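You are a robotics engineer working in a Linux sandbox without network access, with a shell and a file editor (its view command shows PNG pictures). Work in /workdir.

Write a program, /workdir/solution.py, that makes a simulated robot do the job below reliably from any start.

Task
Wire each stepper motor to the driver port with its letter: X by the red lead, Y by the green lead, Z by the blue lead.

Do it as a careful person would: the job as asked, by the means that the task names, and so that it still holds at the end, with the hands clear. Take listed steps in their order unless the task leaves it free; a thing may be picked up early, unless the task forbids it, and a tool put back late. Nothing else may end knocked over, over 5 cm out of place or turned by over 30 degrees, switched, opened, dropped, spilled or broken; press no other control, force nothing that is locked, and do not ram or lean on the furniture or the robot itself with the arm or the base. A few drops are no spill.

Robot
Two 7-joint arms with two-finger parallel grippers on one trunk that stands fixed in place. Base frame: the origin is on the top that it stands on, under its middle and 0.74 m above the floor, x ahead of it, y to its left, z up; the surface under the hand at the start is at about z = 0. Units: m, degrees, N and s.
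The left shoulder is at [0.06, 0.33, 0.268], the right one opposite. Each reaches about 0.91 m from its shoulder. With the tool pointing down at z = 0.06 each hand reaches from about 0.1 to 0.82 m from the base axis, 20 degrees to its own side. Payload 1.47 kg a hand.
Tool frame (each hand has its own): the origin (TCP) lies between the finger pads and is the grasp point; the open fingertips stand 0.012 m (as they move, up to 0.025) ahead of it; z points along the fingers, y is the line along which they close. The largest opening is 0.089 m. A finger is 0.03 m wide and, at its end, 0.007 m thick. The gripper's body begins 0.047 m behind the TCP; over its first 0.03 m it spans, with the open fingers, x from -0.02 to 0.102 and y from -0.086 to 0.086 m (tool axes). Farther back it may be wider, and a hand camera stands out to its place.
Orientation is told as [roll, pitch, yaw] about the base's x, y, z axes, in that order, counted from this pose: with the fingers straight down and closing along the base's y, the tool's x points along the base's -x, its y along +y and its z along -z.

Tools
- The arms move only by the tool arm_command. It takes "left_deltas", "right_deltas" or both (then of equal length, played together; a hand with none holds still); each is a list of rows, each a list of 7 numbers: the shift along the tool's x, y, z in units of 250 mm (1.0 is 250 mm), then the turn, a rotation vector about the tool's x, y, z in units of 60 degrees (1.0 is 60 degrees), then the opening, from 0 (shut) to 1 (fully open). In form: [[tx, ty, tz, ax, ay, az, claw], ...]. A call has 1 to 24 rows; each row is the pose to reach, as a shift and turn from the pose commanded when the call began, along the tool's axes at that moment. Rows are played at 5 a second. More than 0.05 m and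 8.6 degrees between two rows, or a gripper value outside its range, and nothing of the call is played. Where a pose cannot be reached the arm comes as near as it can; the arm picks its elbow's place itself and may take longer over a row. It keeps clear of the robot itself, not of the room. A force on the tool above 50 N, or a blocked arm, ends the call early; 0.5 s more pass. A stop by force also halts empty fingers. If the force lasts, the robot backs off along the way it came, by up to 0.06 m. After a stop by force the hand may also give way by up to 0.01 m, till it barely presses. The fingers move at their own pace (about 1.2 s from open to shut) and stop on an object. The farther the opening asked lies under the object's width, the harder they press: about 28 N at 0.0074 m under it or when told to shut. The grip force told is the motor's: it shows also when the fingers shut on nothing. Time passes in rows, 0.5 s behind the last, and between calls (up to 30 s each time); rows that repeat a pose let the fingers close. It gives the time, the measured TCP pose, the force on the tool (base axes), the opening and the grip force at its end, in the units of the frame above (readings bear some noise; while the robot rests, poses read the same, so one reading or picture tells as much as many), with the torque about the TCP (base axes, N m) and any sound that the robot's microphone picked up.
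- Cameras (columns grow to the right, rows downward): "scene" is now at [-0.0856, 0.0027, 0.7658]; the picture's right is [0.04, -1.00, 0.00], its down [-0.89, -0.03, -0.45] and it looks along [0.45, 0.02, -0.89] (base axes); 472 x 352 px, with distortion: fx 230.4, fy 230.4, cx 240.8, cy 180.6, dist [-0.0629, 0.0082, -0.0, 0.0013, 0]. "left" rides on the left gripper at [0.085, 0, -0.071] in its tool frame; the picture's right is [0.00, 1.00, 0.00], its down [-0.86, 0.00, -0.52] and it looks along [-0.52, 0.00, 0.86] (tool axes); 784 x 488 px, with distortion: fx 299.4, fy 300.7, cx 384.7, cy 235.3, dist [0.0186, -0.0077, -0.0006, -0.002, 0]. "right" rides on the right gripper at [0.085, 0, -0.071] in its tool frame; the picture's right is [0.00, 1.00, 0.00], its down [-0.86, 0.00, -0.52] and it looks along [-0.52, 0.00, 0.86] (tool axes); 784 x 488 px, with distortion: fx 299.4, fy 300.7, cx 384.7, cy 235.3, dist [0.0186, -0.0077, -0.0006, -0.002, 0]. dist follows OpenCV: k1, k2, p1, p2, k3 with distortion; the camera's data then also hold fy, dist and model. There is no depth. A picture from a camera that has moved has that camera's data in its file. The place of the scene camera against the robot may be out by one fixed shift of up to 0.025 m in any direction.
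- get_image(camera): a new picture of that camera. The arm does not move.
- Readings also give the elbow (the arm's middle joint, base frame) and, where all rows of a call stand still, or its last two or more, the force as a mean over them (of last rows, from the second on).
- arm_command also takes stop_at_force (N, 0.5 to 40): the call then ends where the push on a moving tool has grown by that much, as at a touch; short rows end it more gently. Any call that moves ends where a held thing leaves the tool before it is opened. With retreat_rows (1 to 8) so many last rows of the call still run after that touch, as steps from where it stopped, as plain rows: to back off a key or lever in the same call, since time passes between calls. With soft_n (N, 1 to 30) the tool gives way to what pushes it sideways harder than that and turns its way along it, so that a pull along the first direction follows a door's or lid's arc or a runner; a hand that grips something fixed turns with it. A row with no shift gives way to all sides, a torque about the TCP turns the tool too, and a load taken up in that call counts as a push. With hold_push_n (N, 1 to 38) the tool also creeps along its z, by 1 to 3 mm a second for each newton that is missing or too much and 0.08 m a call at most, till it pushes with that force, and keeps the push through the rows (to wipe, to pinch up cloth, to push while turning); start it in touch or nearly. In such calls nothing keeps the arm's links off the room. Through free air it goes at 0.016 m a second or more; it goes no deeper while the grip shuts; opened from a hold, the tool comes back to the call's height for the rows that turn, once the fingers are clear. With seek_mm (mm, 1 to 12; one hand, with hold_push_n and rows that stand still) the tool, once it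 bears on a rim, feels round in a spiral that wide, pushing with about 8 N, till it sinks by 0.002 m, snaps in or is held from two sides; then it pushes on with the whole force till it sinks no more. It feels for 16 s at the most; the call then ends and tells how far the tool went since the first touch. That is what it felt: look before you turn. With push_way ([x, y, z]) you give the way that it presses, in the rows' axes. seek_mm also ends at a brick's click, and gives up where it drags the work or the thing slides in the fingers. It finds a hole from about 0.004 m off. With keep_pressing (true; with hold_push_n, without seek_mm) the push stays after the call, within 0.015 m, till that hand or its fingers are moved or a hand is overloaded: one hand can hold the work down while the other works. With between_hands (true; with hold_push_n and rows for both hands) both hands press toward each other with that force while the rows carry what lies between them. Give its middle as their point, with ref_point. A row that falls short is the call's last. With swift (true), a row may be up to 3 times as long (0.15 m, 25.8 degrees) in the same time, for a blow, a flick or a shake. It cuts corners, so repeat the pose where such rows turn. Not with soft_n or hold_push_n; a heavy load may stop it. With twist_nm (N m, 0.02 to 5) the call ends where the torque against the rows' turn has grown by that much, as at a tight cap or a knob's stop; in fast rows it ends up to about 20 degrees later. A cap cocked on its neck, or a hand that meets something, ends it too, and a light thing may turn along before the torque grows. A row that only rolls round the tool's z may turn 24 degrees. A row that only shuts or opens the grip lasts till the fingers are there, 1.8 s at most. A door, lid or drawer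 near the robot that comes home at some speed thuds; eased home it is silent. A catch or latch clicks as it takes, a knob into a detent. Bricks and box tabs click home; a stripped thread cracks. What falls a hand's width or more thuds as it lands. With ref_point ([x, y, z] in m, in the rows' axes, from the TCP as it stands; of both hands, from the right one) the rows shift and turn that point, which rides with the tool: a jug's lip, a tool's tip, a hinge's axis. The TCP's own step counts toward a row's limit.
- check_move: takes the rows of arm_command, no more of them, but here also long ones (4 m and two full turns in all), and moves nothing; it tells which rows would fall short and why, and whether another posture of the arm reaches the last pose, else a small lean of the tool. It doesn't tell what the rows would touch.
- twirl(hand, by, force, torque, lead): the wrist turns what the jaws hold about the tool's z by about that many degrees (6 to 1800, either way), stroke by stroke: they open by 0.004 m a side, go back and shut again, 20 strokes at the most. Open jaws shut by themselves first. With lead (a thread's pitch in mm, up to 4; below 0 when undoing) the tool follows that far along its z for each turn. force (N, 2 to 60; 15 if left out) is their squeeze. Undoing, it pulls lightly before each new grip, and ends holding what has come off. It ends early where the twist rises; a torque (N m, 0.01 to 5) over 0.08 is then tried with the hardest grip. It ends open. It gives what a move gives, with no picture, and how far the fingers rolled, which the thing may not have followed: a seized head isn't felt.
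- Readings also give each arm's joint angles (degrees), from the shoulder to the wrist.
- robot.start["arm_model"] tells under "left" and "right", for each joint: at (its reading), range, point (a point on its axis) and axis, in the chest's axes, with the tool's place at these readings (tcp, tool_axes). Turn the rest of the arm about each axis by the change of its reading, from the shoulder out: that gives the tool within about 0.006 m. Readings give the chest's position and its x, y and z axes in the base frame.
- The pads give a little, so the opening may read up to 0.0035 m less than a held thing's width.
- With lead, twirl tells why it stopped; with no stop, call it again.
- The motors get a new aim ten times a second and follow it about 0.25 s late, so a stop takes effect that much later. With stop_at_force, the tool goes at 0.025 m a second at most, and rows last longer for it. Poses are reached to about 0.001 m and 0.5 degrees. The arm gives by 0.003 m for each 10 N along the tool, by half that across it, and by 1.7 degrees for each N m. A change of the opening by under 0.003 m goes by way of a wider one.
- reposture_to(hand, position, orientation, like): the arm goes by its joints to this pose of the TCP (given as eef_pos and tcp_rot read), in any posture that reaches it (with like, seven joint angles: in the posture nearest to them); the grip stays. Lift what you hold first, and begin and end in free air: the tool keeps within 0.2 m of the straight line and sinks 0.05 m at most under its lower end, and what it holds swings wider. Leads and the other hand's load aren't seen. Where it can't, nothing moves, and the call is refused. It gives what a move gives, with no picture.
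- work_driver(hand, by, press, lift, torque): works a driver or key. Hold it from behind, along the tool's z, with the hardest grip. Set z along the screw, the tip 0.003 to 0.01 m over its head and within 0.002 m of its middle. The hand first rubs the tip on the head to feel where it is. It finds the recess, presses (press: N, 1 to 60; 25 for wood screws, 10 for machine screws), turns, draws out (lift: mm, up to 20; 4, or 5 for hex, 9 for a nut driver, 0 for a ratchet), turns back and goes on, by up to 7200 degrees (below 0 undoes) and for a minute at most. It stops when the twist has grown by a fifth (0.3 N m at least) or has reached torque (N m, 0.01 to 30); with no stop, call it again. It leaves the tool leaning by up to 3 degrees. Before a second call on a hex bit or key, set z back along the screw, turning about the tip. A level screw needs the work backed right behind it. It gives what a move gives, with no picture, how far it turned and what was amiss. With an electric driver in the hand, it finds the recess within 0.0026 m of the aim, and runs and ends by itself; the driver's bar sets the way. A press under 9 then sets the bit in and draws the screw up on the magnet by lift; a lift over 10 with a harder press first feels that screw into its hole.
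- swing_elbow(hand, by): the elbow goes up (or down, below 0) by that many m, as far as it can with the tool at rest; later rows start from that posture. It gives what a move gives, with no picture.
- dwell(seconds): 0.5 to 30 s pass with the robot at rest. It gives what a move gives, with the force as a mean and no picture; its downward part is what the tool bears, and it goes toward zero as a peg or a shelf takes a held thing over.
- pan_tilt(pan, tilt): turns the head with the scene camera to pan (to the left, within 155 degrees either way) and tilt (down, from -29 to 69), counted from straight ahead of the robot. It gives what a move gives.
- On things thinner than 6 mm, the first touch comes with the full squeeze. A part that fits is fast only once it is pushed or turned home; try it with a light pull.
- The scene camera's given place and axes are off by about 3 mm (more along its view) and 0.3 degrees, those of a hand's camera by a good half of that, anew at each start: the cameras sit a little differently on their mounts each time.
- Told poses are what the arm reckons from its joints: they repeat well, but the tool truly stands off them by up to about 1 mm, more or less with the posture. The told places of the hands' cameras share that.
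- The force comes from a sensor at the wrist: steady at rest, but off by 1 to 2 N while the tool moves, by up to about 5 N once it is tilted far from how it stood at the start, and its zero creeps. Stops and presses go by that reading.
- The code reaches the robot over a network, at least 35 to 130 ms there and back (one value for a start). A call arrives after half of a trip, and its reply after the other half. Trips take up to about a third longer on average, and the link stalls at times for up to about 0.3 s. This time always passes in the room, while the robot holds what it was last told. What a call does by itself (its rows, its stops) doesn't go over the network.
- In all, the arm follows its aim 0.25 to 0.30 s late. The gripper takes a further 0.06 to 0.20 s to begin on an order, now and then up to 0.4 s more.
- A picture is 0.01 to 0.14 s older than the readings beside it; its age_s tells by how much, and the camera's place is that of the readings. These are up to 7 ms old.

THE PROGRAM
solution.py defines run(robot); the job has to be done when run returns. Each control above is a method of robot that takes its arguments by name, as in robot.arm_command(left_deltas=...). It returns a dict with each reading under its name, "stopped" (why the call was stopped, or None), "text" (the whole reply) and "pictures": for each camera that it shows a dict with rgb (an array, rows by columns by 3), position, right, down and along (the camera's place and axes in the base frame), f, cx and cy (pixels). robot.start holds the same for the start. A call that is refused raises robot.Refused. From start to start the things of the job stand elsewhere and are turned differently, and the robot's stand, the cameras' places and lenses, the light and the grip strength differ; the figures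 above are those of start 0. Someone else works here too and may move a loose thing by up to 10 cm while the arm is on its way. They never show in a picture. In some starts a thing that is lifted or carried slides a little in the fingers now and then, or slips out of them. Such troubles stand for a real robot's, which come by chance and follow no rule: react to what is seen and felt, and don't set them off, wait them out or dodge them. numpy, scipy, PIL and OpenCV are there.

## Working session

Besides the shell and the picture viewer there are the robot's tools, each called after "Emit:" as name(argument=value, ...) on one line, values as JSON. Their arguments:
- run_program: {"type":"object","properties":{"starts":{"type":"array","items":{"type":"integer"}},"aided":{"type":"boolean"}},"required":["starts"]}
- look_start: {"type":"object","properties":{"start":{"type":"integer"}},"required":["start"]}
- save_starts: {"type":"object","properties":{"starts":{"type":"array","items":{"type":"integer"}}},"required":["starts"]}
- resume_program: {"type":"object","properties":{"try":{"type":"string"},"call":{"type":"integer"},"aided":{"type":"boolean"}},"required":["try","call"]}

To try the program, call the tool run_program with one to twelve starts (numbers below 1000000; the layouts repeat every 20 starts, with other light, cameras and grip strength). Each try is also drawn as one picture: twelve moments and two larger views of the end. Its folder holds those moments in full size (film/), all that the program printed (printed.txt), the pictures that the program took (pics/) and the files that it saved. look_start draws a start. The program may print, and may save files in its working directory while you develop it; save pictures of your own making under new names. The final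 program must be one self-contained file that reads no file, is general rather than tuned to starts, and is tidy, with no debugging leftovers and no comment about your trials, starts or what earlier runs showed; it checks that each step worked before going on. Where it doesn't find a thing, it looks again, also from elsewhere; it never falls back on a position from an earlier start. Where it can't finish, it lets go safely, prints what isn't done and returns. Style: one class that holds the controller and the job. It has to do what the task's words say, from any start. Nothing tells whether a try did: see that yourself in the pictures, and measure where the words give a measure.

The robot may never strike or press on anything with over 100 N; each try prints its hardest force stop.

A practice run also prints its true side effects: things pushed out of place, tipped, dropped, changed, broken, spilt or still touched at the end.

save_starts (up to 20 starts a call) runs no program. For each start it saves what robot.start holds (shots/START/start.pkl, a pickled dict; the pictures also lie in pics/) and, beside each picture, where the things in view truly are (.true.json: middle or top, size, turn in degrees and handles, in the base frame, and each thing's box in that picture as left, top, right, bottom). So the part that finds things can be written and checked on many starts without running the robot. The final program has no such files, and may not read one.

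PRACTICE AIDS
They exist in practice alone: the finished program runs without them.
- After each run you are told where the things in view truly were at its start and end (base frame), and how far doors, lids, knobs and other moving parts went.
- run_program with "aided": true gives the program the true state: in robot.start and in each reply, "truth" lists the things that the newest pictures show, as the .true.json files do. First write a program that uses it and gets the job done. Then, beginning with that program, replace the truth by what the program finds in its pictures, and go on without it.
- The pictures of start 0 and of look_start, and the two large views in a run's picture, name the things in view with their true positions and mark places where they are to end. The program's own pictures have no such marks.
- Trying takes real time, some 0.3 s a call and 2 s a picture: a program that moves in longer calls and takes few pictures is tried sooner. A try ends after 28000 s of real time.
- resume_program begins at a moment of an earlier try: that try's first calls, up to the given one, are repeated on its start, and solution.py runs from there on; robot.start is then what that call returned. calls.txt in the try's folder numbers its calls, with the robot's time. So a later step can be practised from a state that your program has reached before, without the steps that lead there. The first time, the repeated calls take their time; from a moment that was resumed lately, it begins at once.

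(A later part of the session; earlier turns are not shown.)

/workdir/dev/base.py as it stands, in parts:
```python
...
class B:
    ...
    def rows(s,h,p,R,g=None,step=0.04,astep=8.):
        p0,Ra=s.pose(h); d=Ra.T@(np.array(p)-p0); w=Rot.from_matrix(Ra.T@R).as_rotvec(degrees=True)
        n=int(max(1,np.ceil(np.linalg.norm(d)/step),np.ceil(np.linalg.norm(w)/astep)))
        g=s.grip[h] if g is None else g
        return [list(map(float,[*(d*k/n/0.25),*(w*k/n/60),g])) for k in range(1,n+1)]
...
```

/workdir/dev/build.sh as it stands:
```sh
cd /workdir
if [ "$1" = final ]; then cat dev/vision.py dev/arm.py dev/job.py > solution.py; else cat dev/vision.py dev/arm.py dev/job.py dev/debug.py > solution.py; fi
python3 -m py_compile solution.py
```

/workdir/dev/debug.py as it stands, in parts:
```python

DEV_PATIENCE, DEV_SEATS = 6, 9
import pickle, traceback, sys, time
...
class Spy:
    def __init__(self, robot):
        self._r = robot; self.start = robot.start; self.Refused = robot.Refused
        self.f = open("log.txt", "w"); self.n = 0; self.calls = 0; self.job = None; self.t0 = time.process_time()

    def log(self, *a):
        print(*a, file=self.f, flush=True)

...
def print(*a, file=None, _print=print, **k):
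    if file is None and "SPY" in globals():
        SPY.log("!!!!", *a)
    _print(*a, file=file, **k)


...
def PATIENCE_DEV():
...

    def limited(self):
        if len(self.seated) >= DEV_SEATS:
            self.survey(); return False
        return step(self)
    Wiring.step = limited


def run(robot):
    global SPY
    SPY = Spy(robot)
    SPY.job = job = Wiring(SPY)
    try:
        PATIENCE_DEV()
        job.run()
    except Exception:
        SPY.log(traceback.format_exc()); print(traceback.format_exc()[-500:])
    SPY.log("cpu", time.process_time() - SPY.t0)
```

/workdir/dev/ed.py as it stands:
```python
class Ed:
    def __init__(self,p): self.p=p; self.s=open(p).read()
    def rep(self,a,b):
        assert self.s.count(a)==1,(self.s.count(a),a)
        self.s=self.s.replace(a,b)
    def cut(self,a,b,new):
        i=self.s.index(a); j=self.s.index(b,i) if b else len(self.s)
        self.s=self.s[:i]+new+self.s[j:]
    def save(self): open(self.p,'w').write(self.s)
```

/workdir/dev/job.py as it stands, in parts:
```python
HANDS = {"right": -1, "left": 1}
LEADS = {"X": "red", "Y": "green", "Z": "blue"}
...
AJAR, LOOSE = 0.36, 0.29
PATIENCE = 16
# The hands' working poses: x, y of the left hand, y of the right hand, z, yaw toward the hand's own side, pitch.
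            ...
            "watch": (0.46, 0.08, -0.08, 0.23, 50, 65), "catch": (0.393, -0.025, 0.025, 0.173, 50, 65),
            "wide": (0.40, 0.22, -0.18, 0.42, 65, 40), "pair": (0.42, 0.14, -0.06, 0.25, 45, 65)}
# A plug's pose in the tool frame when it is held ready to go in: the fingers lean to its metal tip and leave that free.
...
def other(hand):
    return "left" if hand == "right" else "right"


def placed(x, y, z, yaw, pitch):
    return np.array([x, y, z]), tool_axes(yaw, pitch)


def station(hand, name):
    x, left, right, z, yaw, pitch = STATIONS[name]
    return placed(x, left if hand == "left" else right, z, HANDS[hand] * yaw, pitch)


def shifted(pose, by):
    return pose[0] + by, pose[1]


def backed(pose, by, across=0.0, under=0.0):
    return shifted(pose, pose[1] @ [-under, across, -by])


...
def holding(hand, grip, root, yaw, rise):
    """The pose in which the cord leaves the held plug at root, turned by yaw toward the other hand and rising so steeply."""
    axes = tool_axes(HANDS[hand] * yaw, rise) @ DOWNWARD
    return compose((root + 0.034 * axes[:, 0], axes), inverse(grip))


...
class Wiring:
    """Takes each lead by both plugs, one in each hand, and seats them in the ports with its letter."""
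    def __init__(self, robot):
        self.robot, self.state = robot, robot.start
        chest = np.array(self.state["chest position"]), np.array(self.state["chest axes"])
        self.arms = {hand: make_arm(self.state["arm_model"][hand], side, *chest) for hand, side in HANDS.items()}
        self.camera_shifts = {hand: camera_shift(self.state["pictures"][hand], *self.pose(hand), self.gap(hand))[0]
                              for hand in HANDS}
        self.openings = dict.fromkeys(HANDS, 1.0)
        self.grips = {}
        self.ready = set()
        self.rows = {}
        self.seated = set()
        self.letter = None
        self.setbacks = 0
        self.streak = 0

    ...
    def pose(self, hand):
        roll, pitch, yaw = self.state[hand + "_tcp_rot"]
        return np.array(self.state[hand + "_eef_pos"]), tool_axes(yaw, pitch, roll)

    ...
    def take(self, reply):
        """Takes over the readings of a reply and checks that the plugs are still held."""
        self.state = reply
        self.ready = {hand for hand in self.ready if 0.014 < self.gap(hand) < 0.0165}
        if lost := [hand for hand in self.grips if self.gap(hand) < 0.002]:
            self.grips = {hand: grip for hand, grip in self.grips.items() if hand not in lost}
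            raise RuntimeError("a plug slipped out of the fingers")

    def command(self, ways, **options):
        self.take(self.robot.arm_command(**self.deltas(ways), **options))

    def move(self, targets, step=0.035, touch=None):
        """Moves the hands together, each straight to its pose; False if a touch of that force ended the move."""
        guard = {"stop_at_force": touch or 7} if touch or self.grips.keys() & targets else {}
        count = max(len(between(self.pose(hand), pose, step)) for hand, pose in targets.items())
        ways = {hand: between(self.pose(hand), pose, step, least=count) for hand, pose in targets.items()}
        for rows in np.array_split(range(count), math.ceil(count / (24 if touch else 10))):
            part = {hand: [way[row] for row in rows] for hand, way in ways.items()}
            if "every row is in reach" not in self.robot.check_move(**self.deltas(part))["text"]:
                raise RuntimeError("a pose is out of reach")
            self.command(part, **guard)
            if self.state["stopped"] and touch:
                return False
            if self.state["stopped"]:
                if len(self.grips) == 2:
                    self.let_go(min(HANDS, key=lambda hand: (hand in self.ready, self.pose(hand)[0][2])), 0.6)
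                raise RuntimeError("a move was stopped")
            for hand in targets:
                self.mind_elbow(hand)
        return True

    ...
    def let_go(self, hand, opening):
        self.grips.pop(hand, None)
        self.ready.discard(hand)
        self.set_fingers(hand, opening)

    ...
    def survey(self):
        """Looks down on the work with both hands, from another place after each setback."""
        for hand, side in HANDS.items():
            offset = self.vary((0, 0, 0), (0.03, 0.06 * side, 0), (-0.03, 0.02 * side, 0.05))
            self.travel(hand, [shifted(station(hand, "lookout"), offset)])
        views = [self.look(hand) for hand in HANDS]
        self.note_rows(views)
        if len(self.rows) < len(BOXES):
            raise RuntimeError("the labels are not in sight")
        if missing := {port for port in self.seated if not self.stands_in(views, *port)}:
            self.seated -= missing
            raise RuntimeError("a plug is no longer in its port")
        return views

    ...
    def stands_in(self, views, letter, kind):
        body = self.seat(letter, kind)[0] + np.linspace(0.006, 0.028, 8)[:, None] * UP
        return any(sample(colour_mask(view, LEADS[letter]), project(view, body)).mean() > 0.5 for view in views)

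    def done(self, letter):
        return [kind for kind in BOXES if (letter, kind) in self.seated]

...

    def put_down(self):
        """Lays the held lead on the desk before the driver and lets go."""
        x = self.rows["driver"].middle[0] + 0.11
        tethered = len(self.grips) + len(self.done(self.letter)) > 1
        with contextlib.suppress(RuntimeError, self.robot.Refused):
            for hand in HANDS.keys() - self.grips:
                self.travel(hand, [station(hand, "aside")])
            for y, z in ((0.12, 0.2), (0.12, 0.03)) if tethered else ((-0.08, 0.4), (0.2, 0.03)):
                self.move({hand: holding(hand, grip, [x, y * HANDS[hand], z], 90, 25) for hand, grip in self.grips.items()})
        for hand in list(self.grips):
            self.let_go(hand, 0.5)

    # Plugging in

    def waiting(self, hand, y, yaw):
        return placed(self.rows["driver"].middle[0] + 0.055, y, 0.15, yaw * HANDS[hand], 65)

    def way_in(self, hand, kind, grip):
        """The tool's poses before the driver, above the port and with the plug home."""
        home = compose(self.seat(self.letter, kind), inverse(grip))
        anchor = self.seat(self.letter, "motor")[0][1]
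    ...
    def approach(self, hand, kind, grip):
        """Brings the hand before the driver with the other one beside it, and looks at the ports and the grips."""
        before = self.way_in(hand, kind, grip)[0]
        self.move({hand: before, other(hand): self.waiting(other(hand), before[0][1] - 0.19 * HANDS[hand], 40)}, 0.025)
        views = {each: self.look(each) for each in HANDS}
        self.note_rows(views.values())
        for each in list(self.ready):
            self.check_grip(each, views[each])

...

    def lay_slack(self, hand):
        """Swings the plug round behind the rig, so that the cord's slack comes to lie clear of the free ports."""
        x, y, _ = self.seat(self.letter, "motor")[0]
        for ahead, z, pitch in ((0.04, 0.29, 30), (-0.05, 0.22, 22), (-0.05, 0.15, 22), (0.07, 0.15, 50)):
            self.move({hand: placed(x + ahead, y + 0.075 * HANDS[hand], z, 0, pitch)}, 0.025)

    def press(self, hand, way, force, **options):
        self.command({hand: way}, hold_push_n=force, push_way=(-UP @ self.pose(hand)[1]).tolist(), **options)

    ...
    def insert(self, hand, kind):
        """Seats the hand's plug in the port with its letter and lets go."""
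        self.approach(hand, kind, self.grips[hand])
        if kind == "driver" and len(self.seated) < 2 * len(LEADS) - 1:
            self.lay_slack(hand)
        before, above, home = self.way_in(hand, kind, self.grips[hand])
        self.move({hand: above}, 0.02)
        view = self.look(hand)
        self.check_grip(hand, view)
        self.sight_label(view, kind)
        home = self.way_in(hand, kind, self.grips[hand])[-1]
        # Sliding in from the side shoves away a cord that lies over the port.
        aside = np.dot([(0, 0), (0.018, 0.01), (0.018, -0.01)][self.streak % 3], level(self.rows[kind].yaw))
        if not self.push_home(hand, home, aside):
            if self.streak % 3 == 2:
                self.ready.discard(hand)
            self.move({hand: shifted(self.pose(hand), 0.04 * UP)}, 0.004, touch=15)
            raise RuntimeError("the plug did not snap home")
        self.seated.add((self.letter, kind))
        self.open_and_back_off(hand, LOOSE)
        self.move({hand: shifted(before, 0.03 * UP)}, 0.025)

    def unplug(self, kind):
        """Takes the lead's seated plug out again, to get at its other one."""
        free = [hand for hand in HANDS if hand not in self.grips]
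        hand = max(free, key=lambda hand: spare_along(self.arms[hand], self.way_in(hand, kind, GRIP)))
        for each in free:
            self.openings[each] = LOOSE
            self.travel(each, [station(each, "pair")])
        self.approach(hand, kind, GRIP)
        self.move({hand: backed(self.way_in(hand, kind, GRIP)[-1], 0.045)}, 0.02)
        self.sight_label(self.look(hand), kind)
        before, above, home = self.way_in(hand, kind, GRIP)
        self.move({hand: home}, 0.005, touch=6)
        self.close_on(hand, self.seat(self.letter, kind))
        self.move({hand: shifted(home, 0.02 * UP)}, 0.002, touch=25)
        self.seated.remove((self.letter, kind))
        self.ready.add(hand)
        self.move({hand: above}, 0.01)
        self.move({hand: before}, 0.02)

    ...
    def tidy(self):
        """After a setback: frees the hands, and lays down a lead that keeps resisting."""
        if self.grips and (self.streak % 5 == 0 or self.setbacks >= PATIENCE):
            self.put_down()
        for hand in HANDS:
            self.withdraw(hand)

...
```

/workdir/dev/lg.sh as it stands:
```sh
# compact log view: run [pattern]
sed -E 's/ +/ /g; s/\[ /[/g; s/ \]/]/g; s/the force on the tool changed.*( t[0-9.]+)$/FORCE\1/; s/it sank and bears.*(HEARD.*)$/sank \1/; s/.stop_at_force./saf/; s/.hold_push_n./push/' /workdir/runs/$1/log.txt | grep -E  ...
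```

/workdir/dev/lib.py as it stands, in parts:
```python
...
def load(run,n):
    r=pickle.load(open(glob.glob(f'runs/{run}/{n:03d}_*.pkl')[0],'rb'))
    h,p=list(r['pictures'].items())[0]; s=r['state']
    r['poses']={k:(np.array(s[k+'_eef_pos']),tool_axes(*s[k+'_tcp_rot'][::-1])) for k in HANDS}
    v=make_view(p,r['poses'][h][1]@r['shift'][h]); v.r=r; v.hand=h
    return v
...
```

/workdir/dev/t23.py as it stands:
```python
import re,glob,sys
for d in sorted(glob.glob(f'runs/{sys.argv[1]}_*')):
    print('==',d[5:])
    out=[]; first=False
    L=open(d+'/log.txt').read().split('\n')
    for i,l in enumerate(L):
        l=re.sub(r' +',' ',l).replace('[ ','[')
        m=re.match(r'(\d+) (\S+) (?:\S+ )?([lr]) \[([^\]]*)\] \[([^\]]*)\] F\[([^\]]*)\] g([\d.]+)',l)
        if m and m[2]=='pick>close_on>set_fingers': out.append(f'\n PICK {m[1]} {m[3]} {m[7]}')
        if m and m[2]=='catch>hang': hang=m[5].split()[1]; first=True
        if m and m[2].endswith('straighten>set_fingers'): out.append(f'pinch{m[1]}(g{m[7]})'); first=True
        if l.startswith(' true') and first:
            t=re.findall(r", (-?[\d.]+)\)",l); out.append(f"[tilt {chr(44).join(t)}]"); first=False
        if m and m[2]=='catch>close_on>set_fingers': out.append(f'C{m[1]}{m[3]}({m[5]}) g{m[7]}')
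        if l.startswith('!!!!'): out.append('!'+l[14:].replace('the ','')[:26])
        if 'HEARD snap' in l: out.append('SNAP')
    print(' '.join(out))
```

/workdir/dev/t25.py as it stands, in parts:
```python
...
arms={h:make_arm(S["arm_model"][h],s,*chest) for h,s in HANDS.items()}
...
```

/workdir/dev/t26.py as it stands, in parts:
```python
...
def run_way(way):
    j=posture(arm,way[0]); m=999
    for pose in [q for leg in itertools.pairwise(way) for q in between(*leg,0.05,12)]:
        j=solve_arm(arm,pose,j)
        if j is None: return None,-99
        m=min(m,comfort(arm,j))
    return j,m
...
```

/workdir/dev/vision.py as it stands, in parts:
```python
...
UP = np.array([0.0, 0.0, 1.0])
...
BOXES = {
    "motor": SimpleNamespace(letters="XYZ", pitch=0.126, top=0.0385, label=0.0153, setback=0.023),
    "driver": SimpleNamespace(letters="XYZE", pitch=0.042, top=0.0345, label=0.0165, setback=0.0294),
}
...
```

View /workdir/view/a.png

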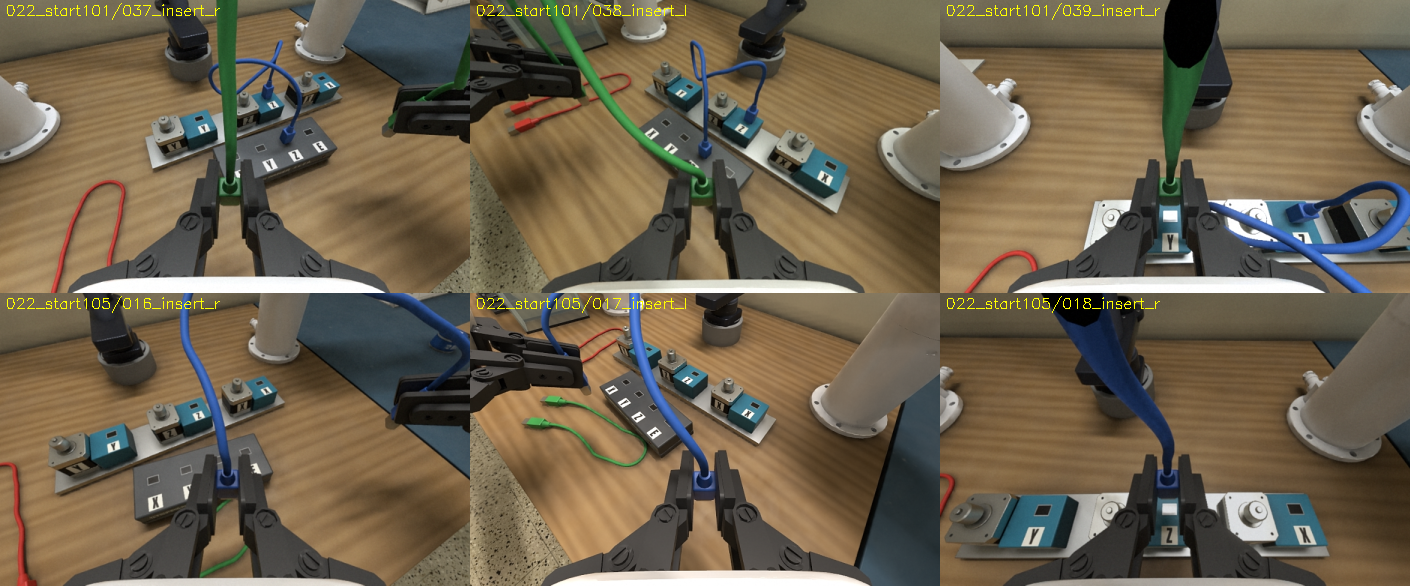

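```bash
cd /workdir; nproc; cat > /tmp/e.py <<'EOF'
exec(open('dev/ed.py').read())
e=Ed('dev/job.py')
e.rep('PATIENCE = 16','PATIENCE = 25')
e.rep('"pair": (0.42, 0.14, -0.06, 0.25, 45, 65)}','"pair": (0.42, 0.17, -0.10, 0.25, 45, 50)}')
e.rep("        self.seated = set()\n","        self.seated = []\n")
e.rep('''            raise RuntimeError("a plug slipped out of the fingers")
''','''            raise RuntimeError("a plug slipped out of the fingers")
        if reply.get("heard") == "pop" and self.done(self.letter):
            self.seated.remove((self.letter, self.done(self.letter)[-1]))
            raise RuntimeError("a plug was pulled out of its port")
''')
e.rep('''Takes over the readings of a reply and checks that the plugs are still held.''','''Takes over the readings of a reply and checks that the plugs are still held or seated.''')
e.rep("if touch or self.grips.keys() & targets else {}","if touch or self.streak or self.grips.keys() & targets else {}")
e.rep('''        if missing := {port for port in self.seated if not self.stands_in(views, *port)}:
            self.seated -= missing
''','''        if missing := [port for port in self.seated if not self.stands_in(views, *port)]:
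            self.seated.remove(missing[0])
''')
e.rep("return [kind for kind in BOXES if (letter, kind) in self.seated]","return [kind for each, kind in self.seated if each == letter]")
e.rep("self.seated.add((self.letter, kind))","self.seated.append((self.letter, kind))")
e.rep("y, 0.15, yaw * HANDS[hand], 65)","y, 0.15, yaw * HANDS[hand], 50)")
e.rep("before[0][1] - 0.19 * HANDS[hand], 40)","before[0][1] - 0.25 * HANDS[hand], 40)")
e.cut('    def lay_slack(','    def press(','')
e.rep('''        if kind == "driver" and len(self.seated) < 2 * len(LEADS) - 1:
            self.lay_slack(hand)
''','')
e.rep('''        self.move({hand: shifted(before, 0.03 * UP)}, 0.025)

    def unplug''','''        if not self.move({hand: shifted(before, 0.03 * UP)}, 0.025, touch=5):
            self.move({hand: backed(home, 0.05)}, 0.025)
            if other(hand) in self.grips:
                self.move({other(hand): placed(*home[0][:2] + [0.0, -0.1 * HANDS[hand]], 0.33, 0, 25)}, 0.025)
            raise RuntimeError("the hand is caught in the cord")

    def unplug''')
e.rep('''        self.move({hand: shifted(home, 0.02 * UP)}, 0.002, touch=25)
        self.seated.remove((self.letter, kind))
        self.ready.add(hand)
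''','''        self.seated.remove((self.letter, kind))
        self.ready.add(hand)
        self.move({hand: shifted(home, 0.02 * UP)}, 0.002, touch=25)
''')
e.cut('    def put_down(','    # Plugging in','''    def put_down(self):
        """Lays the held lead on the desk before the driver and lets go."""
        x = self.rows["driver"].middle[0] + 0.09
        tethered = len(self.grips) + len(self.done(self.letter)) > 1
        moves = [{hand: station(hand, "aside")} for hand in HANDS.keys() - self.grips]
        for y, z in ((0.12, 0.2), (0.12, 0.03)) if tethered else ((-0.08, 0.4), (0.2, 0.03)):
            moves.append({hand: holding(hand, grip, [x, y * HANDS[hand], z], 90, 25) for hand, grip in self.grips.items()})
        for targets in moves:
            with contextlib.suppress(RuntimeError, self.robot.Refused):
                self.move(targets)
        for hand in list(self.grips):
            self.let_go(hand, 0.5)

''')
e.rep('''        """After a setback: frees the hands, and lays down a lead that keeps resisting."""
''','''        """After a setback: frees the hands, and lays down a lead that keeps resisting."""
        for hand in HANDS:
            if hand not in self.grips and not self.openings[hand]:
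                self.let_go(hand, AJAR)
''')
e.save()
e=Ed('dev/debug.py')
e.rep("DEV_PATIENCE, DEV_SEATS = 6, 9","DEV_PATIENCE, DEV_SEATS = 10, 9")
e.save()
EOF
python3 /tmp/e.py; sh dev/build.sh; cat dev/t27.py; cat dev/t26.py
```

```text
2
exec(open('dev/t26.py').read().split("if __name__=='__main__':\n  for name")[0].replace("def holding(","def holding0("))
for name,g in (('air',GRIP),('norm',NORM),('rev',REV)):
    way=[hanging(h,g,130),holding(h,g,[0.4,0.158,0.36],90,12),holding(h,g,[0.4,0.23,0.36],90,12),holding(h,g,catch_spot(h)+[0,0.05,0.065],70,55)]
    way.append(backed(way[-1],0.05))
    for k in range(2,6): print(name,k,way[k-1][0]*1000,*run_way(way[:k]))
for t in (-70,-30,-12,0,20,40,70):
    p=compose(station(h,'catch'),GRIP); p=(p[0],p[1]@turn([0,np.radians(t),0]))
    g,a=air_grasp(p); print(t,a,np.degrees(np.arccos(-g[1][2,2])))
exec(open('dev/t25.py').read().split("if __name__")[0])
h='left'; arm=arms[h]
def holding(hand,grip,place,yaw,rise):
    return compose((np.array(place,float),tool_axes(HANDS[hand]*yaw,rise)@DOWNWARD),inverse(grip))
NORM=np.array([-0.0115,0,0.0215]),plug_axes(np.array([-1.,0,0]),np.array([0,0,-1.]))
REV=np.array([0.0115,0,0.0215]),plug_axes(np.array([1.,0,0]),np.array([0,0,-1.]))
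def run_way(way):
    j=posture(arm,way[0]); m=999
    for pose in [q for leg in itertools.pairwise(way) for q in between(*leg,0.05,12)]:
        j=solve_arm(arm,pose,j)
        if j is None: return None,-99
        m=min(m,comfort(arm,j))
    return j,m
if __name__=='__main__':
  for name,g in (('air',GRIP),('norm',NORM),('rev',REV)):
    for z in (0.58,0.66):
      for rise in (-30,-45,-60):
        row=[]
        for y in range(-120,121,30):
            way=[holding(h,g,(0.40,0.19,0.38),80,0),holding(h,g,(0.40,0.0,z),0,rise)]+[holding(h,g,(0.40,0,z),yy,rise) for yy in np.linspace(0,y,4)[1:]]
            j,m=run_way(way)
            row.append('     -             ' if j is None else f'{m:4.0f}({j[4]:4.0f}{j[5]:4.0f}{j[6]:5.0f})')
        print(f'{name:4s}{z}{rise:4d}',''.join(row))
```

```bash
cd /workdir; cat > /tmp/e.py <<'EOF'
exec(open('dev/ed.py').read())
e=Ed('dev/job.py')
e.cut('''        if not self.move({hand: shifted(before, 0.03 * UP)}, 0.025, touch=5):''','    def unplug','''        self.retreat(hand, shifted(before, 0.03 * UP))

    def retreat(self, hand, pose):
        """Leaves a seated plug; if its cord catches on the hand, the other hand lifts it off."""
        start = self.pose(hand)
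        for _ in range(2):
            if self.move({hand: pose}, 0.025, touch=5):
                return
            self.move({hand: start}, 0.025, touch=10)
            if other(hand) in self.grips:
                self.move({other(hand): placed(*start[0][:2] - [0.04, 0.1 * HANDS[hand]], 0.33, 0, 25)}, 0.025)
        raise RuntimeError("the hand is caught in the cord")

''')
e.save()
e=Ed('dev/debug.py')
e.rep('''    def limited(self):
''','''    def limited(self):
        keep = {k: v for k, v in vars(self).items() if k != "robot"}
        keep["state"] = {a: b for a, b in self.state.items() if a not in ("pictures", "arm_model")}
        SPY.steps[SPY.calls] = pickle.dumps(keep); pickle.dump(SPY.steps, open("steps.dat", "wb"))
        SPY.log("STEP", SPY.calls, self.letter, "grips", *self.grips, "ready", *self.ready, "seated", *self.seated)
''')
e.rep("self.job = None;","self.job = None; self.steps = {};")
e.rep('''    SPY.job = job = Wiring(SPY)
''','''    if "RESUME" in globals():
        SPY.job = job = Wiring.__new__(Wiring)
        vars(job).update(pickle.loads(RESUME[1]), robot=SPY); SPY.calls = RESUME[0]; job.setbacks = min(job.setbacks, RESUME[2])
    else:
        SPY.job = job = Wiring(SPY)
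''')
e.save()
EOF
python3 /tmp/e.py
cat > dev/resume.py <<'EOF'
# python3 dev/resume.py RUN CALL [max setbacks]: builds solution.py to go on from that step
import pickle,sys,os
os.system('sh dev/build.sh')
s=pickle.load(open(f'runs/{sys.argv[1]}/steps.dat','rb')); n=int(sys.argv[2])
open('solution.py','a').write(f"\nRESUME = {n}, {s[n]!r}, {int(sys.argv[3]) if len(sys.argv)>3 else 99}\n")
EOF
sh dev/build.sh; sed -n '326,338p' runs/022_start101/calls.txt | cut -c1-150
cat > dev/t30.py <<'EOF'
exec(open('dev/t26.py').read().split("if __name__=='__main__':\n  for name")[0].replace("def holding(","def holding0("))
for hand in HANDS:
  arm=arms[hand]; s=HANDS[hand]
  print(hand,'pair',*run_way([station(hand,'catch'),station(hand,'pair')]),*run_way([station(hand,'wide'),station(hand,'pair')]))
  for y in (-0.3,-0.2,-0.1,0,0.1,0.2,0.3,0.4):
    print(y,[round(run_way([station(hand,'pair'),placed(0.35,y,0.15,yaw*s,50)])[1]) for yaw in (25,40)], round(run_way([placed(0.35,y+0.15*s,0.15,40*s,50),placed(0.21,y,0.33,0,25)])[1]))
EOF
python3 dev/t30.py
```

```text
326 487.2 s arm_command
327 487.2 s get_image
328 487.3 s check_move
329 489.3 s arm_command
330 489.4 s check_move
331 492.1 s arm_command
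332 494.3 s arm_command
333 496.1 s arm_command
334 496.2 s check_move
335 497.6 s arm_command
336 497.7 s check_move
337 499.5 s arm_command
338 499.5 s check_move
right pair [ -58.7   42.    85.9  112.1    6.4   78.9 -105.5] 41.96390569181454 [ -58.6   41.6   85.6  112.1    6.8   78.9 -105.9] 37.037702257340975
-0.3 [41, 42] 24
-0.2 [43, 42] 29
-0.1 [43, 43] 40
0 [43, 43] 38
0.1 [43, 43] 36
0.2 [43, 43] 40
0.3 [5, 40] -99
0.4 [-99, -99] -99
left pair [ -68.8   41.6   87.4  112.9    4.8   85.5 -110.5] 41.56042972999061 [ -68.8   41.2   87.2  112.9    5.1   85.4 -110.8] 36.783044249973
-0.3 [5, 40] -99
-0.2 [42, 42] 40
-0.1 [42, 42] 36
0 [42, 42] 38
0.1 [43, 42] 40
0.2 [43, 42] 29
0.3 [41, 42] 24
0.4 [32, 39] 9
```

Emit:
run_program(starts=[101,105,112,113,114,115], aided=true)

```text
start 101: the program ran to its end; ended at 1221 s after 730 calls; force stops 0; side effects: none; picture: runs/023_start101/film.png
truly, at the start (base frame, m): red motor lead middle [0.303, -0.223, 0.003]; red plug middle [0.43, -0.228, 0.007], turned -104.0 degrees; red plug middle [0.417, -0.279, 0.007], turned -104.0 degrees; green motor lead middle [0.343, 0.016, 0.003]; green plug middle [0.366, -0.094, 0.007], turned -160.0 degrees; green plug middle [0.317, -0.111, 0.007], turned -160.0 degrees; blue motor lead middle [0.267, 0.407, 0.003]; blue plug middle [0.389, 0.371, 0.007], turned -118.0 degrees; blue plug middle [0.364, 0.325, 0.007], turned -118.0 degrees; humidity gauge middle [0.42, -0.415, 0.01], turned 90.0 degrees; dry box hood middle [0.235, -0.41, 0.1], turned 165.0 degrees; stepper driver unit middle [0.286, 0.043, 0.017], turned 87.0 degrees; motor test rig middle [0.198, 0.056, 0.036], turned 90.0 degrees; desiccant pod middle [0.415, -0.505,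 0.009], turned 90.0 degrees
truly, at the end (base frame, m): red motor lead middle [0.214, 0.084, 0.103]; red plug middle [0.191, 0.208, 0.046], turned 90.0 degrees; red plug middle [0.276, -0.019, 0.04], turned 88.0 degrees; green motor lead middle [0.246, -0.047, 0.063]; green plug middle [0.278, 0.023, 0.04], turned 87.0 degrees; green plug middle [0.191, -0.042, 0.046], turned 90.0 degrees; blue motor lead middle [0.228, 0.036, 0.108]; blue plug middle [0.28, 0.065, 0.04], turned 86.0 degrees; blue plug middle [0.191, 0.083, 0.046], turned 90.0 degrees; dry box hood middle [0.235, -0.41, 0.1], turned 165.0 degrees; stepper driver unit middle [0.286, 0.043, 0.017], turned 87.0 degrees; humidity gauge middle [0.42, -0.415, 0.01], turned 90.0 degrees; motor test rig middle [0.198, 0.056, 0.036], turned 90.0 degrees
Setback: the hanging plug would not sit in the fingers.
Setback: the plug hangs too far askew.
Setback: the plug hangs too far askew.
Setback: the plug hangs too far askew.
Setback: the plug hangs too far askew.
Setback: the plug hangs too far askew.
Setback: a pose is out of reach.
All three motors are wired.

start 105: the program ran to its end; ended at 841 s after 535 calls; force stops 0; side effects: none; picture: runs/023_start105/film.png
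truly, at the start (base frame, m): red motor lead middle [0.237, -0.21, 0.003]; red plug middle [0.352, -0.157, 0.007], turned -77.0 degrees; red plug middle [0.364, -0.207, 0.007], turned -77.0 degrees; green motor lead middle [0.381, 0.027, 0.003]; green plug middle [0.441, -0.074, 0.007], turned -147.0 degrees; green plug middle [0.398, -0.102, 0.007], turned -147.0 degrees; blue motor lead middle [0.274, 0.246, 0.003]; blue plug middle [0.369, 0.262, 0.007], turned -58.0 degrees; blue plug middle [0.396, 0.218, 0.007], turned -58.0 degrees; stepper driver unit middle [0.304, 0.057, 0.017], turned 84.0 degrees; dry box hood middle [0.235, -0.41, 0.1], turned 165.0 degrees; motor test rig middle [0.205, 0.054, 0.036], turned 91.0 degrees; humidity gauge middle [0.42, -0.415, 0.01], turned 90.0 degrees
truly, at the end (base frame, m): red motor lead middle [0.219, 0.089, 0.146]; red plug middle [0.291, -0.005, 0.04], turned 84.0 degrees; red plug middle [0.194, 0.206, 0.046], turned 92.0 degrees; green motor lead middle [0.263, -0.021, 0.07]; green plug middle [0.295, 0.037, 0.04], turned 85.0 degrees; green plug middle [0.2, -0.044, 0.046], turned 91.0 degrees; blue motor lead middle [0.218, 0.034, 0.138]; blue plug middle [0.197, 0.081, 0.046], turned 91.0 degrees; blue plug middle [0.3, 0.078, 0.04], turned 83.0 degrees; stepper driver unit middle [0.304, 0.057, 0.017], turned 84.0 degrees; dry box hood middle [0.235, -0.41, 0.1], turned 165.0 degrees; humidity gauge middle [0.42, -0.415, 0.01], turned 90.0 degrees; motor test rig middle [0.205, 0.054, 0.036], turned 91.0 degrees
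Setback: the plug did not snap home.
All three motors are wired.

start 112: the program ran to its end; ended at 1123 s after 670 calls; force stops 0; side effects: none; picture: runs/023_start112/film.png
truly, at the start (base frame, m): red motor lead middle [0.223, -0.198, 0.003]; red plug middle [0.344, -0.16, 0.007], turned -84.0 degrees; red plug middle [0.349, -0.212, 0.007], turned -84.0 degrees; green motor lead middle [0.416, 0.162, 0.003]; green plug middle [0.444, 0.051, 0.007], turned -177.0 degrees; green plug middle [0.392, 0.049, 0.007], turned -177.0 degrees; blue motor lead middle [0.331, 0.302, 0.003]; blue plug middle [0.456, 0.278, 0.007], turned -112.0 degrees; blue plug middle [0.436, 0.23, 0.007], turned -113.0 degrees; stepper driver unit middle [0.304, 0.053, 0.017], turned 93.0 degrees; dry box hood middle [0.235, -0.41, 0.1], turned 165.0 degrees; humidity gauge middle [0.42, -0.415, 0.01], turned 90.0 degrees; motor test rig middle [0.199, 0.048, 0.036], turned 92.0 degrees
truly, at the end (base frame, m): red motor lead middle [0.221, 0.081, 0.102]; red plug middle [0.187, 0.2, 0.046], turned 92.0 degrees; red plug middle [0.301, -0.01, 0.04], turned 93.0 degrees; green motor lead middle [0.277, -0.032, 0.115]; green plug middle [0.299, 0.031, 0.04], turned 93.0 degrees; green plug middle [0.195, -0.05, 0.046], turned 91.0 degrees; blue motor lead middle [0.24, 0.039, 0.106]; blue plug middle [0.296, 0.073, 0.04], turned 93.0 degrees; blue plug middle [0.191, 0.075, 0.046], turned 91.0 degrees; stepper driver unit middle [0.304, 0.053, 0.017], turned 93.0 degrees; dry box hood middle [0.235, -0.41, 0.1], turned 165.0 degrees; motor test rig middle [0.199, 0.048, 0.036], turned 92.0 degrees
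Setback: the hanging plug would not sit in the fingers.
Setback: the plug hangs too far askew.
Setback: the plug hangs too far askew.
Setback: the plug hangs too far askew.
Setback: the plug hangs too far askew.
All three motors are wired.

start 113: the program ran to its end; ended at 761 s after 516 calls; force stops 0; side effects: none; picture: runs/023_start113/film.png
truly, at the start (base frame, m): red motor lead middle [0.2, -0.191, 0.003]; red plug middle [0.32, -0.148, 0.007], turned -82.0 degrees; red plug middle [0.327, -0.2, 0.007], turned -82.0 degrees; green motor lead middle [0.416, 0.088, 0.003]; green plug middle [0.417, -0.039, 0.007], turned 169.0 degrees; green plug middle [0.366, -0.029, 0.007], turned 169.0 degrees; blue motor lead middle [0.327, 0.277, 0.003]; blue plug middle [0.453, 0.261, 0.007], turned -109.0 degrees; blue plug middle [0.436, 0.212, 0.007], turned -109.0 degrees; stepper driver unit middle [0.292, 0.078, 0.017], turned 87.0 degrees; motor test rig middle [0.196, 0.069, 0.036], turned 92.0 degrees; dry box hood middle [0.235, -0.41, 0.1], turned 165.0 degrees; humidity gauge middle [0.42, -0.415, 0.01], turned 90.0 degrees
truly, at the end (base frame, m): red motor lead middle [0.237, 0.117, 0.152]; red plug middle [0.282, 0.016, 0.039], turned 88.0 degrees; red plug middle [0.183, 0.221, 0.046], turned 93.0 degrees; green motor lead middle [0.234, 0.021, 0.159]; green plug middle [0.284, 0.057, 0.04], turned 87.0 degrees; green plug middle [0.193, -0.029, 0.046], turned 92.0 degrees; blue motor lead middle [0.236, 0.069, 0.137]; blue plug middle [0.286, 0.099, 0.04], turned 87.0 degrees; blue plug middle [0.188, 0.096, 0.046], turned 92.0 degrees; stepper driver unit middle [0.292, 0.078, 0.017], turned 87.0 degrees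; motor test rig middle [0.196, 0.069, 0.036], turned 92.0 degrees; dry box hood middle [0.235, -0.41, 0.1], turned 165.0 degrees; humidity gauge middle [0.42, -0.415, 0.01], turned 90.0 degrees
All three motors are wired.

start 114: the program ran to its end; ended at 1326 s after 789 calls; force stops 0; side effects: none; picture: runs/023_start114/film.png
truly, at the start (base frame, m): red motor lead middle [0.275, -0.309, 0.003]; red plug middle [0.363, -0.22, 0.007], turned -53.0 degrees; red plug middle [0.394, -0.261, 0.007], turned -53.0 degrees; green motor lead middle [0.355, 0.032, 0.004]; green plug middle [0.375, -0.064, 0.007], turned -149.0 degrees; green plug middle [0.33, -0.091, 0.007], turned -149.0 degrees; blue motor lead middle [0.304, 0.266, 0.003]; blue plug middle [0.414, 0.299, 0.007], turned -69.0 degrees; blue plug middle [0.433, 0.25, 0.007], turned -69.0 degrees; stepper driver unit middle [0.302, 0.053, 0.017], turned 88.0 degrees; motor test rig middle [0.205, 0.055, 0.036], turned 89.0 degrees; dry box hood middle [0.235, -0.41, 0.1], turned 165.0 degrees; humidity gauge middle [0.42, -0.415, 0.01], turned 90.0 degrees
truly, at the end (base frame, m): red motor lead middle [0.237, 0.088, 0.105]; red plug middle [0.201, 0.207, 0.046], turned 89.0 degrees; red plug middle [0.292, -0.01, 0.04], turned 88.0 degrees; green motor lead middle [0.22, 0.038, 0.124]; green plug middle [0.293, 0.032, 0.04], turned 87.0 degrees; green plug middle [0.197, -0.043, 0.046], turned -91.0 degrees; blue motor lead middle [0.23, 0.019, 0.133]; blue plug middle [0.199, 0.082, 0.047], turned 89.0 degrees; blue plug middle [0.296, 0.074, 0.04], turned 87.0 degrees; stepper driver unit middle [0.302, 0.053, 0.017], turned 88.0 degrees; dry box hood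 middle [0.235, -0.41, 0.1], turned 165.0 degrees; humidity gauge middle [0.42, -0.415, 0.01], turned 90.0 degrees; motor test rig middle [0.206, 0.055, 0.036], turned 89.0 degrees
Setback: a plug slipped out of the fingers.
Setback: the plug hangs too far askew.
Setback: the plug hangs too far askew.
Setback: the plug hangs too far askew.
Setback: the plug hangs too far askew.
Setback: the plug hangs too far askew.
Setback: a plug sits badly in the fingers.
All three motors are wired.

start 115: the program ran to its end; ended at 1021 s after 592 calls; force stops 0; side effects: mt green is still touched; picture: runs/023_start115/film.png
truly, at the start (base frame, m): red motor lead middle [0.227, -0.167, 0.003]; red plug middle [0.356, -0.166, 0.007], turned -107.0 degrees; red plug middle [0.341, -0.216, 0.007], turned -107.0 degrees; green motor lead middle [0.378, 0.002, 0.003]; green plug middle [0.339, -0.102, 0.007], turned 165.0 degrees; green plug middle [0.289, -0.089, 0.007], turned 165.0 degrees; blue motor lead middle [0.271, 0.282, 0.003]; blue plug middle [0.383, 0.325, 0.007], turned -70.0 degrees; blue plug middle [0.401, 0.276, 0.007], turned -70.0 degrees; dry box hood middle [0.235, -0.41, 0.1], turned 165.0 degrees; humidity gauge middle [0.42, -0.415, 0.01], turned 90.0 degrees; stepper driver unit middle [0.307, 0.051, 0.017], turned 83.0 degrees; motor test rig middle [0.202, 0.061, 0.036], turned 91.0 degrees; desiccant pod middle [0.415, -0.505, 0.009], turned 90.0 degrees
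truly, at the end (base frame, m): red motor lead middle [0.227, -0.167, 0.003]; red plug middle [0.356, -0.166, 0.007], turned -107.0 degrees; red plug middle [0.341, -0.216, 0.007], turned -107.0 degrees; green motor lead middle [0.452, 0.105, 0.107]; green plug middle [0.423, 0.224, 0.124], turned -80.0 degrees; green plug middle [0.441, -0.042, 0.009], turned 23.0 degrees; blue motor lead middle [0.234, 0.067, 0.16]; blue plug middle [0.195, 0.088, 0.046], turned 91.0 degrees; blue plug middle [0.302, 0.073, 0.04], turned 83.0 degrees; stepper driver unit middle [0.307, 0.051, 0.017], turned 83.0 degrees; motor test rig middle [0.202, 0.061, 0.036], turned 91.0 degrees; dry box hood middle [0.235, -0.41, 0.1], turned 165.0 degrees; humidity gauge middle [0.42, -0.415, 0.01], turned 90.0 degrees; desiccant pod middle [0.415, -0.505, 0.009], turned 90.0 degrees; dry box base middle [0.295, -0.655, 0.02], turned 90.0 degrees
Setback: the plug hangs too far askew.
Setback: the plug hangs too far askew.
Setback: the plug hangs too far askew.
Setback: the plug hangs too far askew.
Setback: the plug hangs too far askew.
Setback: the green plug is not where it was expected.
Setback: a move was stopped.
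Setback: the green plug is not where it was expected.
Setback: the plug did not snap home.
Setback: a plug slipped out of the fingers.
Not done: the red lead is not in the motor's X port.
Not done: the red lead is not in the driver's X port.
Not done: the green lead is not in the motor's Y port.
Not done: the green lead is not in the driver's Y port.
```

```bash
cd /workdir; python3 dev/t23.py 023; sh dev/lg.sh 023_start115 'find_plugs|true \[|!!!!|STEP|hang ' 200 | sed -n 18,80p
```

```text
== 023_start101

 PICK 33 l 15.2 [tilt 6] C75r(-19 64 -66) g15.2 [tilt 8] C125l(18 71 58) g12.7 !hanging plug would not sit [tilt 9] C163l(19 60 65) g15.2 SNAP SNAP 
 PICK 238 l 15.2 [tilt 9] !plug hangs too far askew. [tilt 9] !plug hangs too far askew. [tilt 8] !plug hangs too far askew. [tilt 8] !plug hangs too far askew. [tilt 9] !plug hangs too far askew. 
 PICK 381 r 14.8 [tilt 9] C426l(-14 62 26) g14.8 [tilt 35] !a pose is out of reach. [tilt 35] C514r(-48 43 -105) g15.2 SNAP SNAP 
 PICK 585 r 14.8 [tilt 7] C628l(17 63 72) g15.2 [tilt 9] C683r(-19 59 -69) g15.2 SNAP SNAP ! motors are wired.
== 023_start105

 PICK 32 l 15.2 [tilt 24] C77r(-46 56 -97) g15.2 [tilt 38] C130l(-58 42 -9) g15.2 SNAP SNAP 
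 PICK 204 r 15.2 [tilt 7] C250l(-9 63 27) g15.2 [tilt 22] C300r(-37 55 -62) g14.8 SNAP SNAP 
 PICK 375 r 14.8 [tilt 8] C421l(-19 63 33) g14.8 [tilt 7] C472r(14 58 -26) g15.2 SNAP !plug did not snap home. SNAP ! motors are wired.
== 023_start112

 PICK 34 l 15.1 [tilt 6] C76r(-20 64 -64) g15.1 [tilt 8] C127l(19 60 74) g14.8 SNAP SNAP 
 PICK 201 l 15.1 [tilt 1] C245r(3 65 -48) g13.0 !hanging plug would not sit [tilt 1] !plug hangs too far askew. [tilt 3] !plug hangs too far askew. [tilt 2] !plug hangs too far askew. [tilt 2] !plug hangs too far askew. 
 PICK 352 l 18.7 [tilt 2] C399r(-3 65 -63) g14.8 [tilt 9] C449l(-9 55 46) g14.8 SNAP SNAP 
 PICK 525 r 15.1 [tilt 6] C572l(17 63 54) g14.8 [tilt 8] C622r(-20 63 -74) g15.1 SNAP SNAP ! motors are wired.
== 023_start113

 PICK 34 l 14.8 [tilt 6] C77r(-18 64 -66) g15.1 [tilt 8] C127l(18 61 74) g14.8 SNAP SNAP 
 PICK 201 l 15.1 [tilt 8] C245r(-18 65 -66) g14.8 [tilt 9] C295l(18 60 71) g14.8 SNAP SNAP 
 PICK 371 r 15.1 [tilt 8] C418l(-16 62 33) g14.8 [tilt 9] C469r(19 58 -37) g14.8 SNAP SNAP ! motors are wired.
== 023_start114

 PICK 31 l 15.2 [tilt 8] C76r(-16 64 -67) g14.8 !a plug slipped out of fing [tilt 22] C130l(-41 53 8) g15.2 SNAP SNAP 
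 PICK 200 r 15.2 [tilt 18] C244l(-37 58 15) g15.2 [tilt 45] !plug hangs too far askew. [tilt 43] !plug hangs too far askew. [tilt 45] !plug hangs too far askew. [tilt 45] !plug hangs too far askew. [tilt 43] !plug hangs too far askew. 
 PICK 385 r 14.8 [tilt 27] C434l(-62 62 -33) g14.8 [tilt 41] C490r(-70 46 -114) g14.8 !a plug sits badly in finge [tilt 12] C563r(26 60 -26) g14.8 SNAP SNAP 
 PICK 641 r 14.8 [tilt 4] C684l(10 62 70) g14.8 [tilt 13] C740r(-24 60 -77) g15.2 SNAP SNAP ! motors are wired.
== 023_start115

 PICK 33 l 15.2 [tilt 3] C77r(-4 66 -50) g14.9 [tilt 17] C128l(-34 54 21) g14.9 SNAP SNAP 
 PICK 203 l 15.2 [tilt 29] !plug hangs too far askew. [tilt 29] !plug hangs too far askew. [tilt 30] !plug hangs too far askew. [tilt 29] !plug hangs too far askew. [tilt 28] !plug hangs too far askew. 
 PICK 337 l 19.5 [tilt 30] C382r(-51 52 -116) g15.2 [tilt 11] C437l(-8 57 36) g14.9 [tilt 25] !green plug is not where it !a move was stopped. [tilt 46] !green plug is not where it [tilt 11] C517l(28 60 84) g14.9 SNAP !plug did not snap home. !a plug slipped out of fing ! red lead is not in motor' ! red lead is not in driver ! green lead is not in moto ! green lead is not in driv
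92 let_hang r [398.5 -117.7 491.] [0 10 -80] F[-0.3 0.4 0.2] g14.9 j[-59 36 124 84 -25 107 -41] s57 | l [394.2 41.7 205.5] [0 -52 -110] F[-0.7 0.1 -1.4] g14.9 j[-68 56 95 138 -6 40 100] s58 {saf: 7} t
STEP 97 Z grips right ready right seated
99 catch>hang r [331.2 -99.8 491.3] [0 10 -130] F[0.4 -0.1 0.6] g15.2 j[-86 32 147 98 -19 99 9] s37 {saf: 7} t146.7
 true [([0.396, -0.03, 0.135], 136.0, 17)]
 true [([0.396, -0.03, 0.135], 136.0, 17)]
 find_plugs [395. -31. 128.6] a[29.5 -11.7 -94.8] w[-63.9 71.4 -28.7] m0.042
 true [([0.392, -0.034, 0.143], 135.0, 18)]
 true [([0.392, -0.034, 0.143], 135.0, 18)]
 true [([0.392, -0.034, 0.143], 135.0, 18)]
 find_plugs [391.4 -34.6 138.] a[31.5 -14.1 -93.9] w[72.2 -60.7 33.3] m0.043
STEP 135 Z grips right left ready left right seated
STEP 154 Z grips left ready left seated ('Z', 'motor')
STEP 172 Z grips ready seated ('Z', 'motor') ('Z', 'driver')
 find_plugs [336.8 -106.5 5.7] a[-26.6 -96.2 6.9] w[96.4 -26.5 2.4] m0.029 | [286.3 -92.3 6.3] a[-27.1 -95.9 8.4] w[95.7 -27.8 -8.6] m0.030
 find_plugs [335.1 -106.5 6.] a[-27. -96.2 -3.3] w[96.3 -27. -2.7] m0.022
STEP 209 Y grips left ready seated ('Z', 'motor') ('Z', 'driver')
219 catch>hang l [393.6 24.1 573.] [0 45 130] F[0. 0.9 -1.3] g15.2 j[-63 -60 33 100 80 104 -50] s-95 {saf: 7} t324.9
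 true [([0.365, 0.053, 0.167], 44.0, 29)]
 true [([0.365, 0.053, 0.167], 44.0, 29)]
 find_plugs [364.2 50.6 164.3] a[-31.4 -44.5 -83.8] w[-48. -68.8 54.5] m0.028
!!!! Setback: the plug hangs too far askew.
STEP 231 Y grips left ready seated ('Z', 'motor') ('Z', 'driver')
233 catch>hang l [398.2 31.5 572.5] [0 45 165] F[0.4 1.2 -1.2] g15.2 j[-40 -54 40 101 43 74 -6] s-81 {saf: 7} t339.8
 true [([0.359, 0.039, 0.167], 79.0, 29)]
 true [([0.359, 0.039, 0.167], 79.0, 29)]
 find_plugs [358.8 37.3 163.7] a[-7.6 -44.6 -89.2] w[-4.4 -89.2 45.] m0.019
!!!! Setback: the plug hangs too far askew.
STEP 245 Y grips left ready seated ('Z', 'motor') ('Z', 'driver')
247 catch>hang l [387. 20.8 572.8] [0 45 100] F[-0.2 0.3 -1.] g15.2 j[21 -21 3 97 38 77 -54] s-3 {saf: 7} t368.3
 true [([0.371, 0.058, 0.167], 15.0, 30)]
 true [([0.371, 0.058, 0.167], 15.0, 30)]
 find_plugs [368.3 57. 164.7] a[-46.5 -23.4 -85.4] w[84.9 15.5 -50.5] m0.026
!!!! Setback: the plug hangs too far askew.
STEP 259 Y grips left ready seated ('Z', 'motor') ('Z', 'driver')
261 catch>hang l [393.6 24.5 572.5] [0 45 130] F[0. 0.2 -1.3] g14.9 j[-49 -51 35 102 69 91 -47] s-76 {saf: 7} t396.8
 true [([0.365, 0.054, 0.166], 44.0, 29)]
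 true [([0.365, 0.054, 0.166], 44.0, 29)]
 find_plugs [363.7 50.7 163.8] a[-30.7 -47. -82.7] w[-40.3 -72.3 56.1] m0.030
!!!! Setback: the plug hangs too far askew.
STEP 273 Y grips left ready seated ('Z', 'motor') ('Z', 'driver')
275 catch>hang l [398.9 31.2 572.8] [0 45 165] F[0.5 0.8 -1.] g15.2 j[-40 -54 41 100 43 75 -6] s-80 {saf: 7} t424.4
 true [([0.359, 0.04, 0.167], 79.0, 28)]
 true [([0.359, 0.04, 0.167], 79.0, 28)]
 find_plugs [359.2 38.2 163.7] a[-7.3 -44.9 -89.] w[-3.1 -89.1 45.2] m0.018
!!!! Setback: the plug hangs too far askew.
STEP 308 Y grips ready seated ('Z', 'motor') ('Z', 'driver')
 find_plugs [418.2 215.4 13.4] a[1.6 99.9 4.5] w[-66.7 -2.3 74.5] m0.032 | [428. -119.1 7.] a[63.8 -76.9 -2.5] w[8.4 3.7 99.6] m0.039
 find_plugs [420.5 211.7 7.6] a[1.8 99.9 -3.1] w[-79.9 3.3 60.] m0.021
STEP 341 Y grips left ready seated ('Z', 'motor') ('Z', 'driver')
350 catch>hang l [392.2 29.4 572.4] [0 45 145] F[0.2 0.8 -1.5] g19.5 j[-40 56 146 102 -74 97 48] s86 {saf: 7} t599.4
353 catch>hang l [387.3 20.2 572.5] [0 45 99] F[-0.3 0.3 -1.4] g19.5 j[-51 56 136 97 -38 77 -4] s85 {saf: 7} t602.5
 true [([0.382, 0.051, 0.177], 41.0, 30)]
 true [([0.382, 0.051, 0.177], 41.0, 30)]
 find_plugs [380.2 49.7 174.1] a[-36.3 -35.5 -86.2] w[-61.6 -60.2 50.8] m0.027
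 true [([0.388, 0.039, 0.168], 20.0, 29)]
 true [([0.388, 0.039, 0.168], 20.0, 29)]
 true [([0.388, 0.039, 0.168], 20.0, 29)]
 find_plugs [386.8 39.3 164.3] a[-44.8 -16.7 -87.8] w[83.4 27.5 -47.8] m0.028
STEP 385 Y grips left right ready right seated ('Z', 'motor') ('Z', 'driver')
387 let_hang r [397.1 -76.6 286.9] [-8 24 -74] F[-0.7 1.1 0.8] g15.2 j[-87 20 119 119 7 71 -75] s22 | l [396.6 108.4 459.7] [20 14 -151] F[0.4 0.5 -0.6] g19.5 j[-109 34 157 114 -22 74 77] s24 {saf: 7}
391 let_hang r [399.3 -167.3 371.4] [0 -13 -90] F[-0.2 0.8 0.5] g15.2 j[-84 23 131 106 -26 99 -41] s27 | l [399.9 183.5 375.9] [0 -11 -90] F[0.3 0.1 -0.3] g19.5 j[-102 36 137 116 -15 84 130] s38 {saf:
393 let_hang l [400.3 229.6 377.3] [0 -10 -90] F[0. 0. -0.1] g19.5 j[-105 40 137 117 -18 88 127] s45 {push: 5} t654.0
395 let_hang l [399.6 183.3 375.5] [0 -10 -90] F[-0.3 0.4 -0.4] g19.5 j[-101 36 137 116 -15 85 130] s38 {saf: 7} t656.4
```

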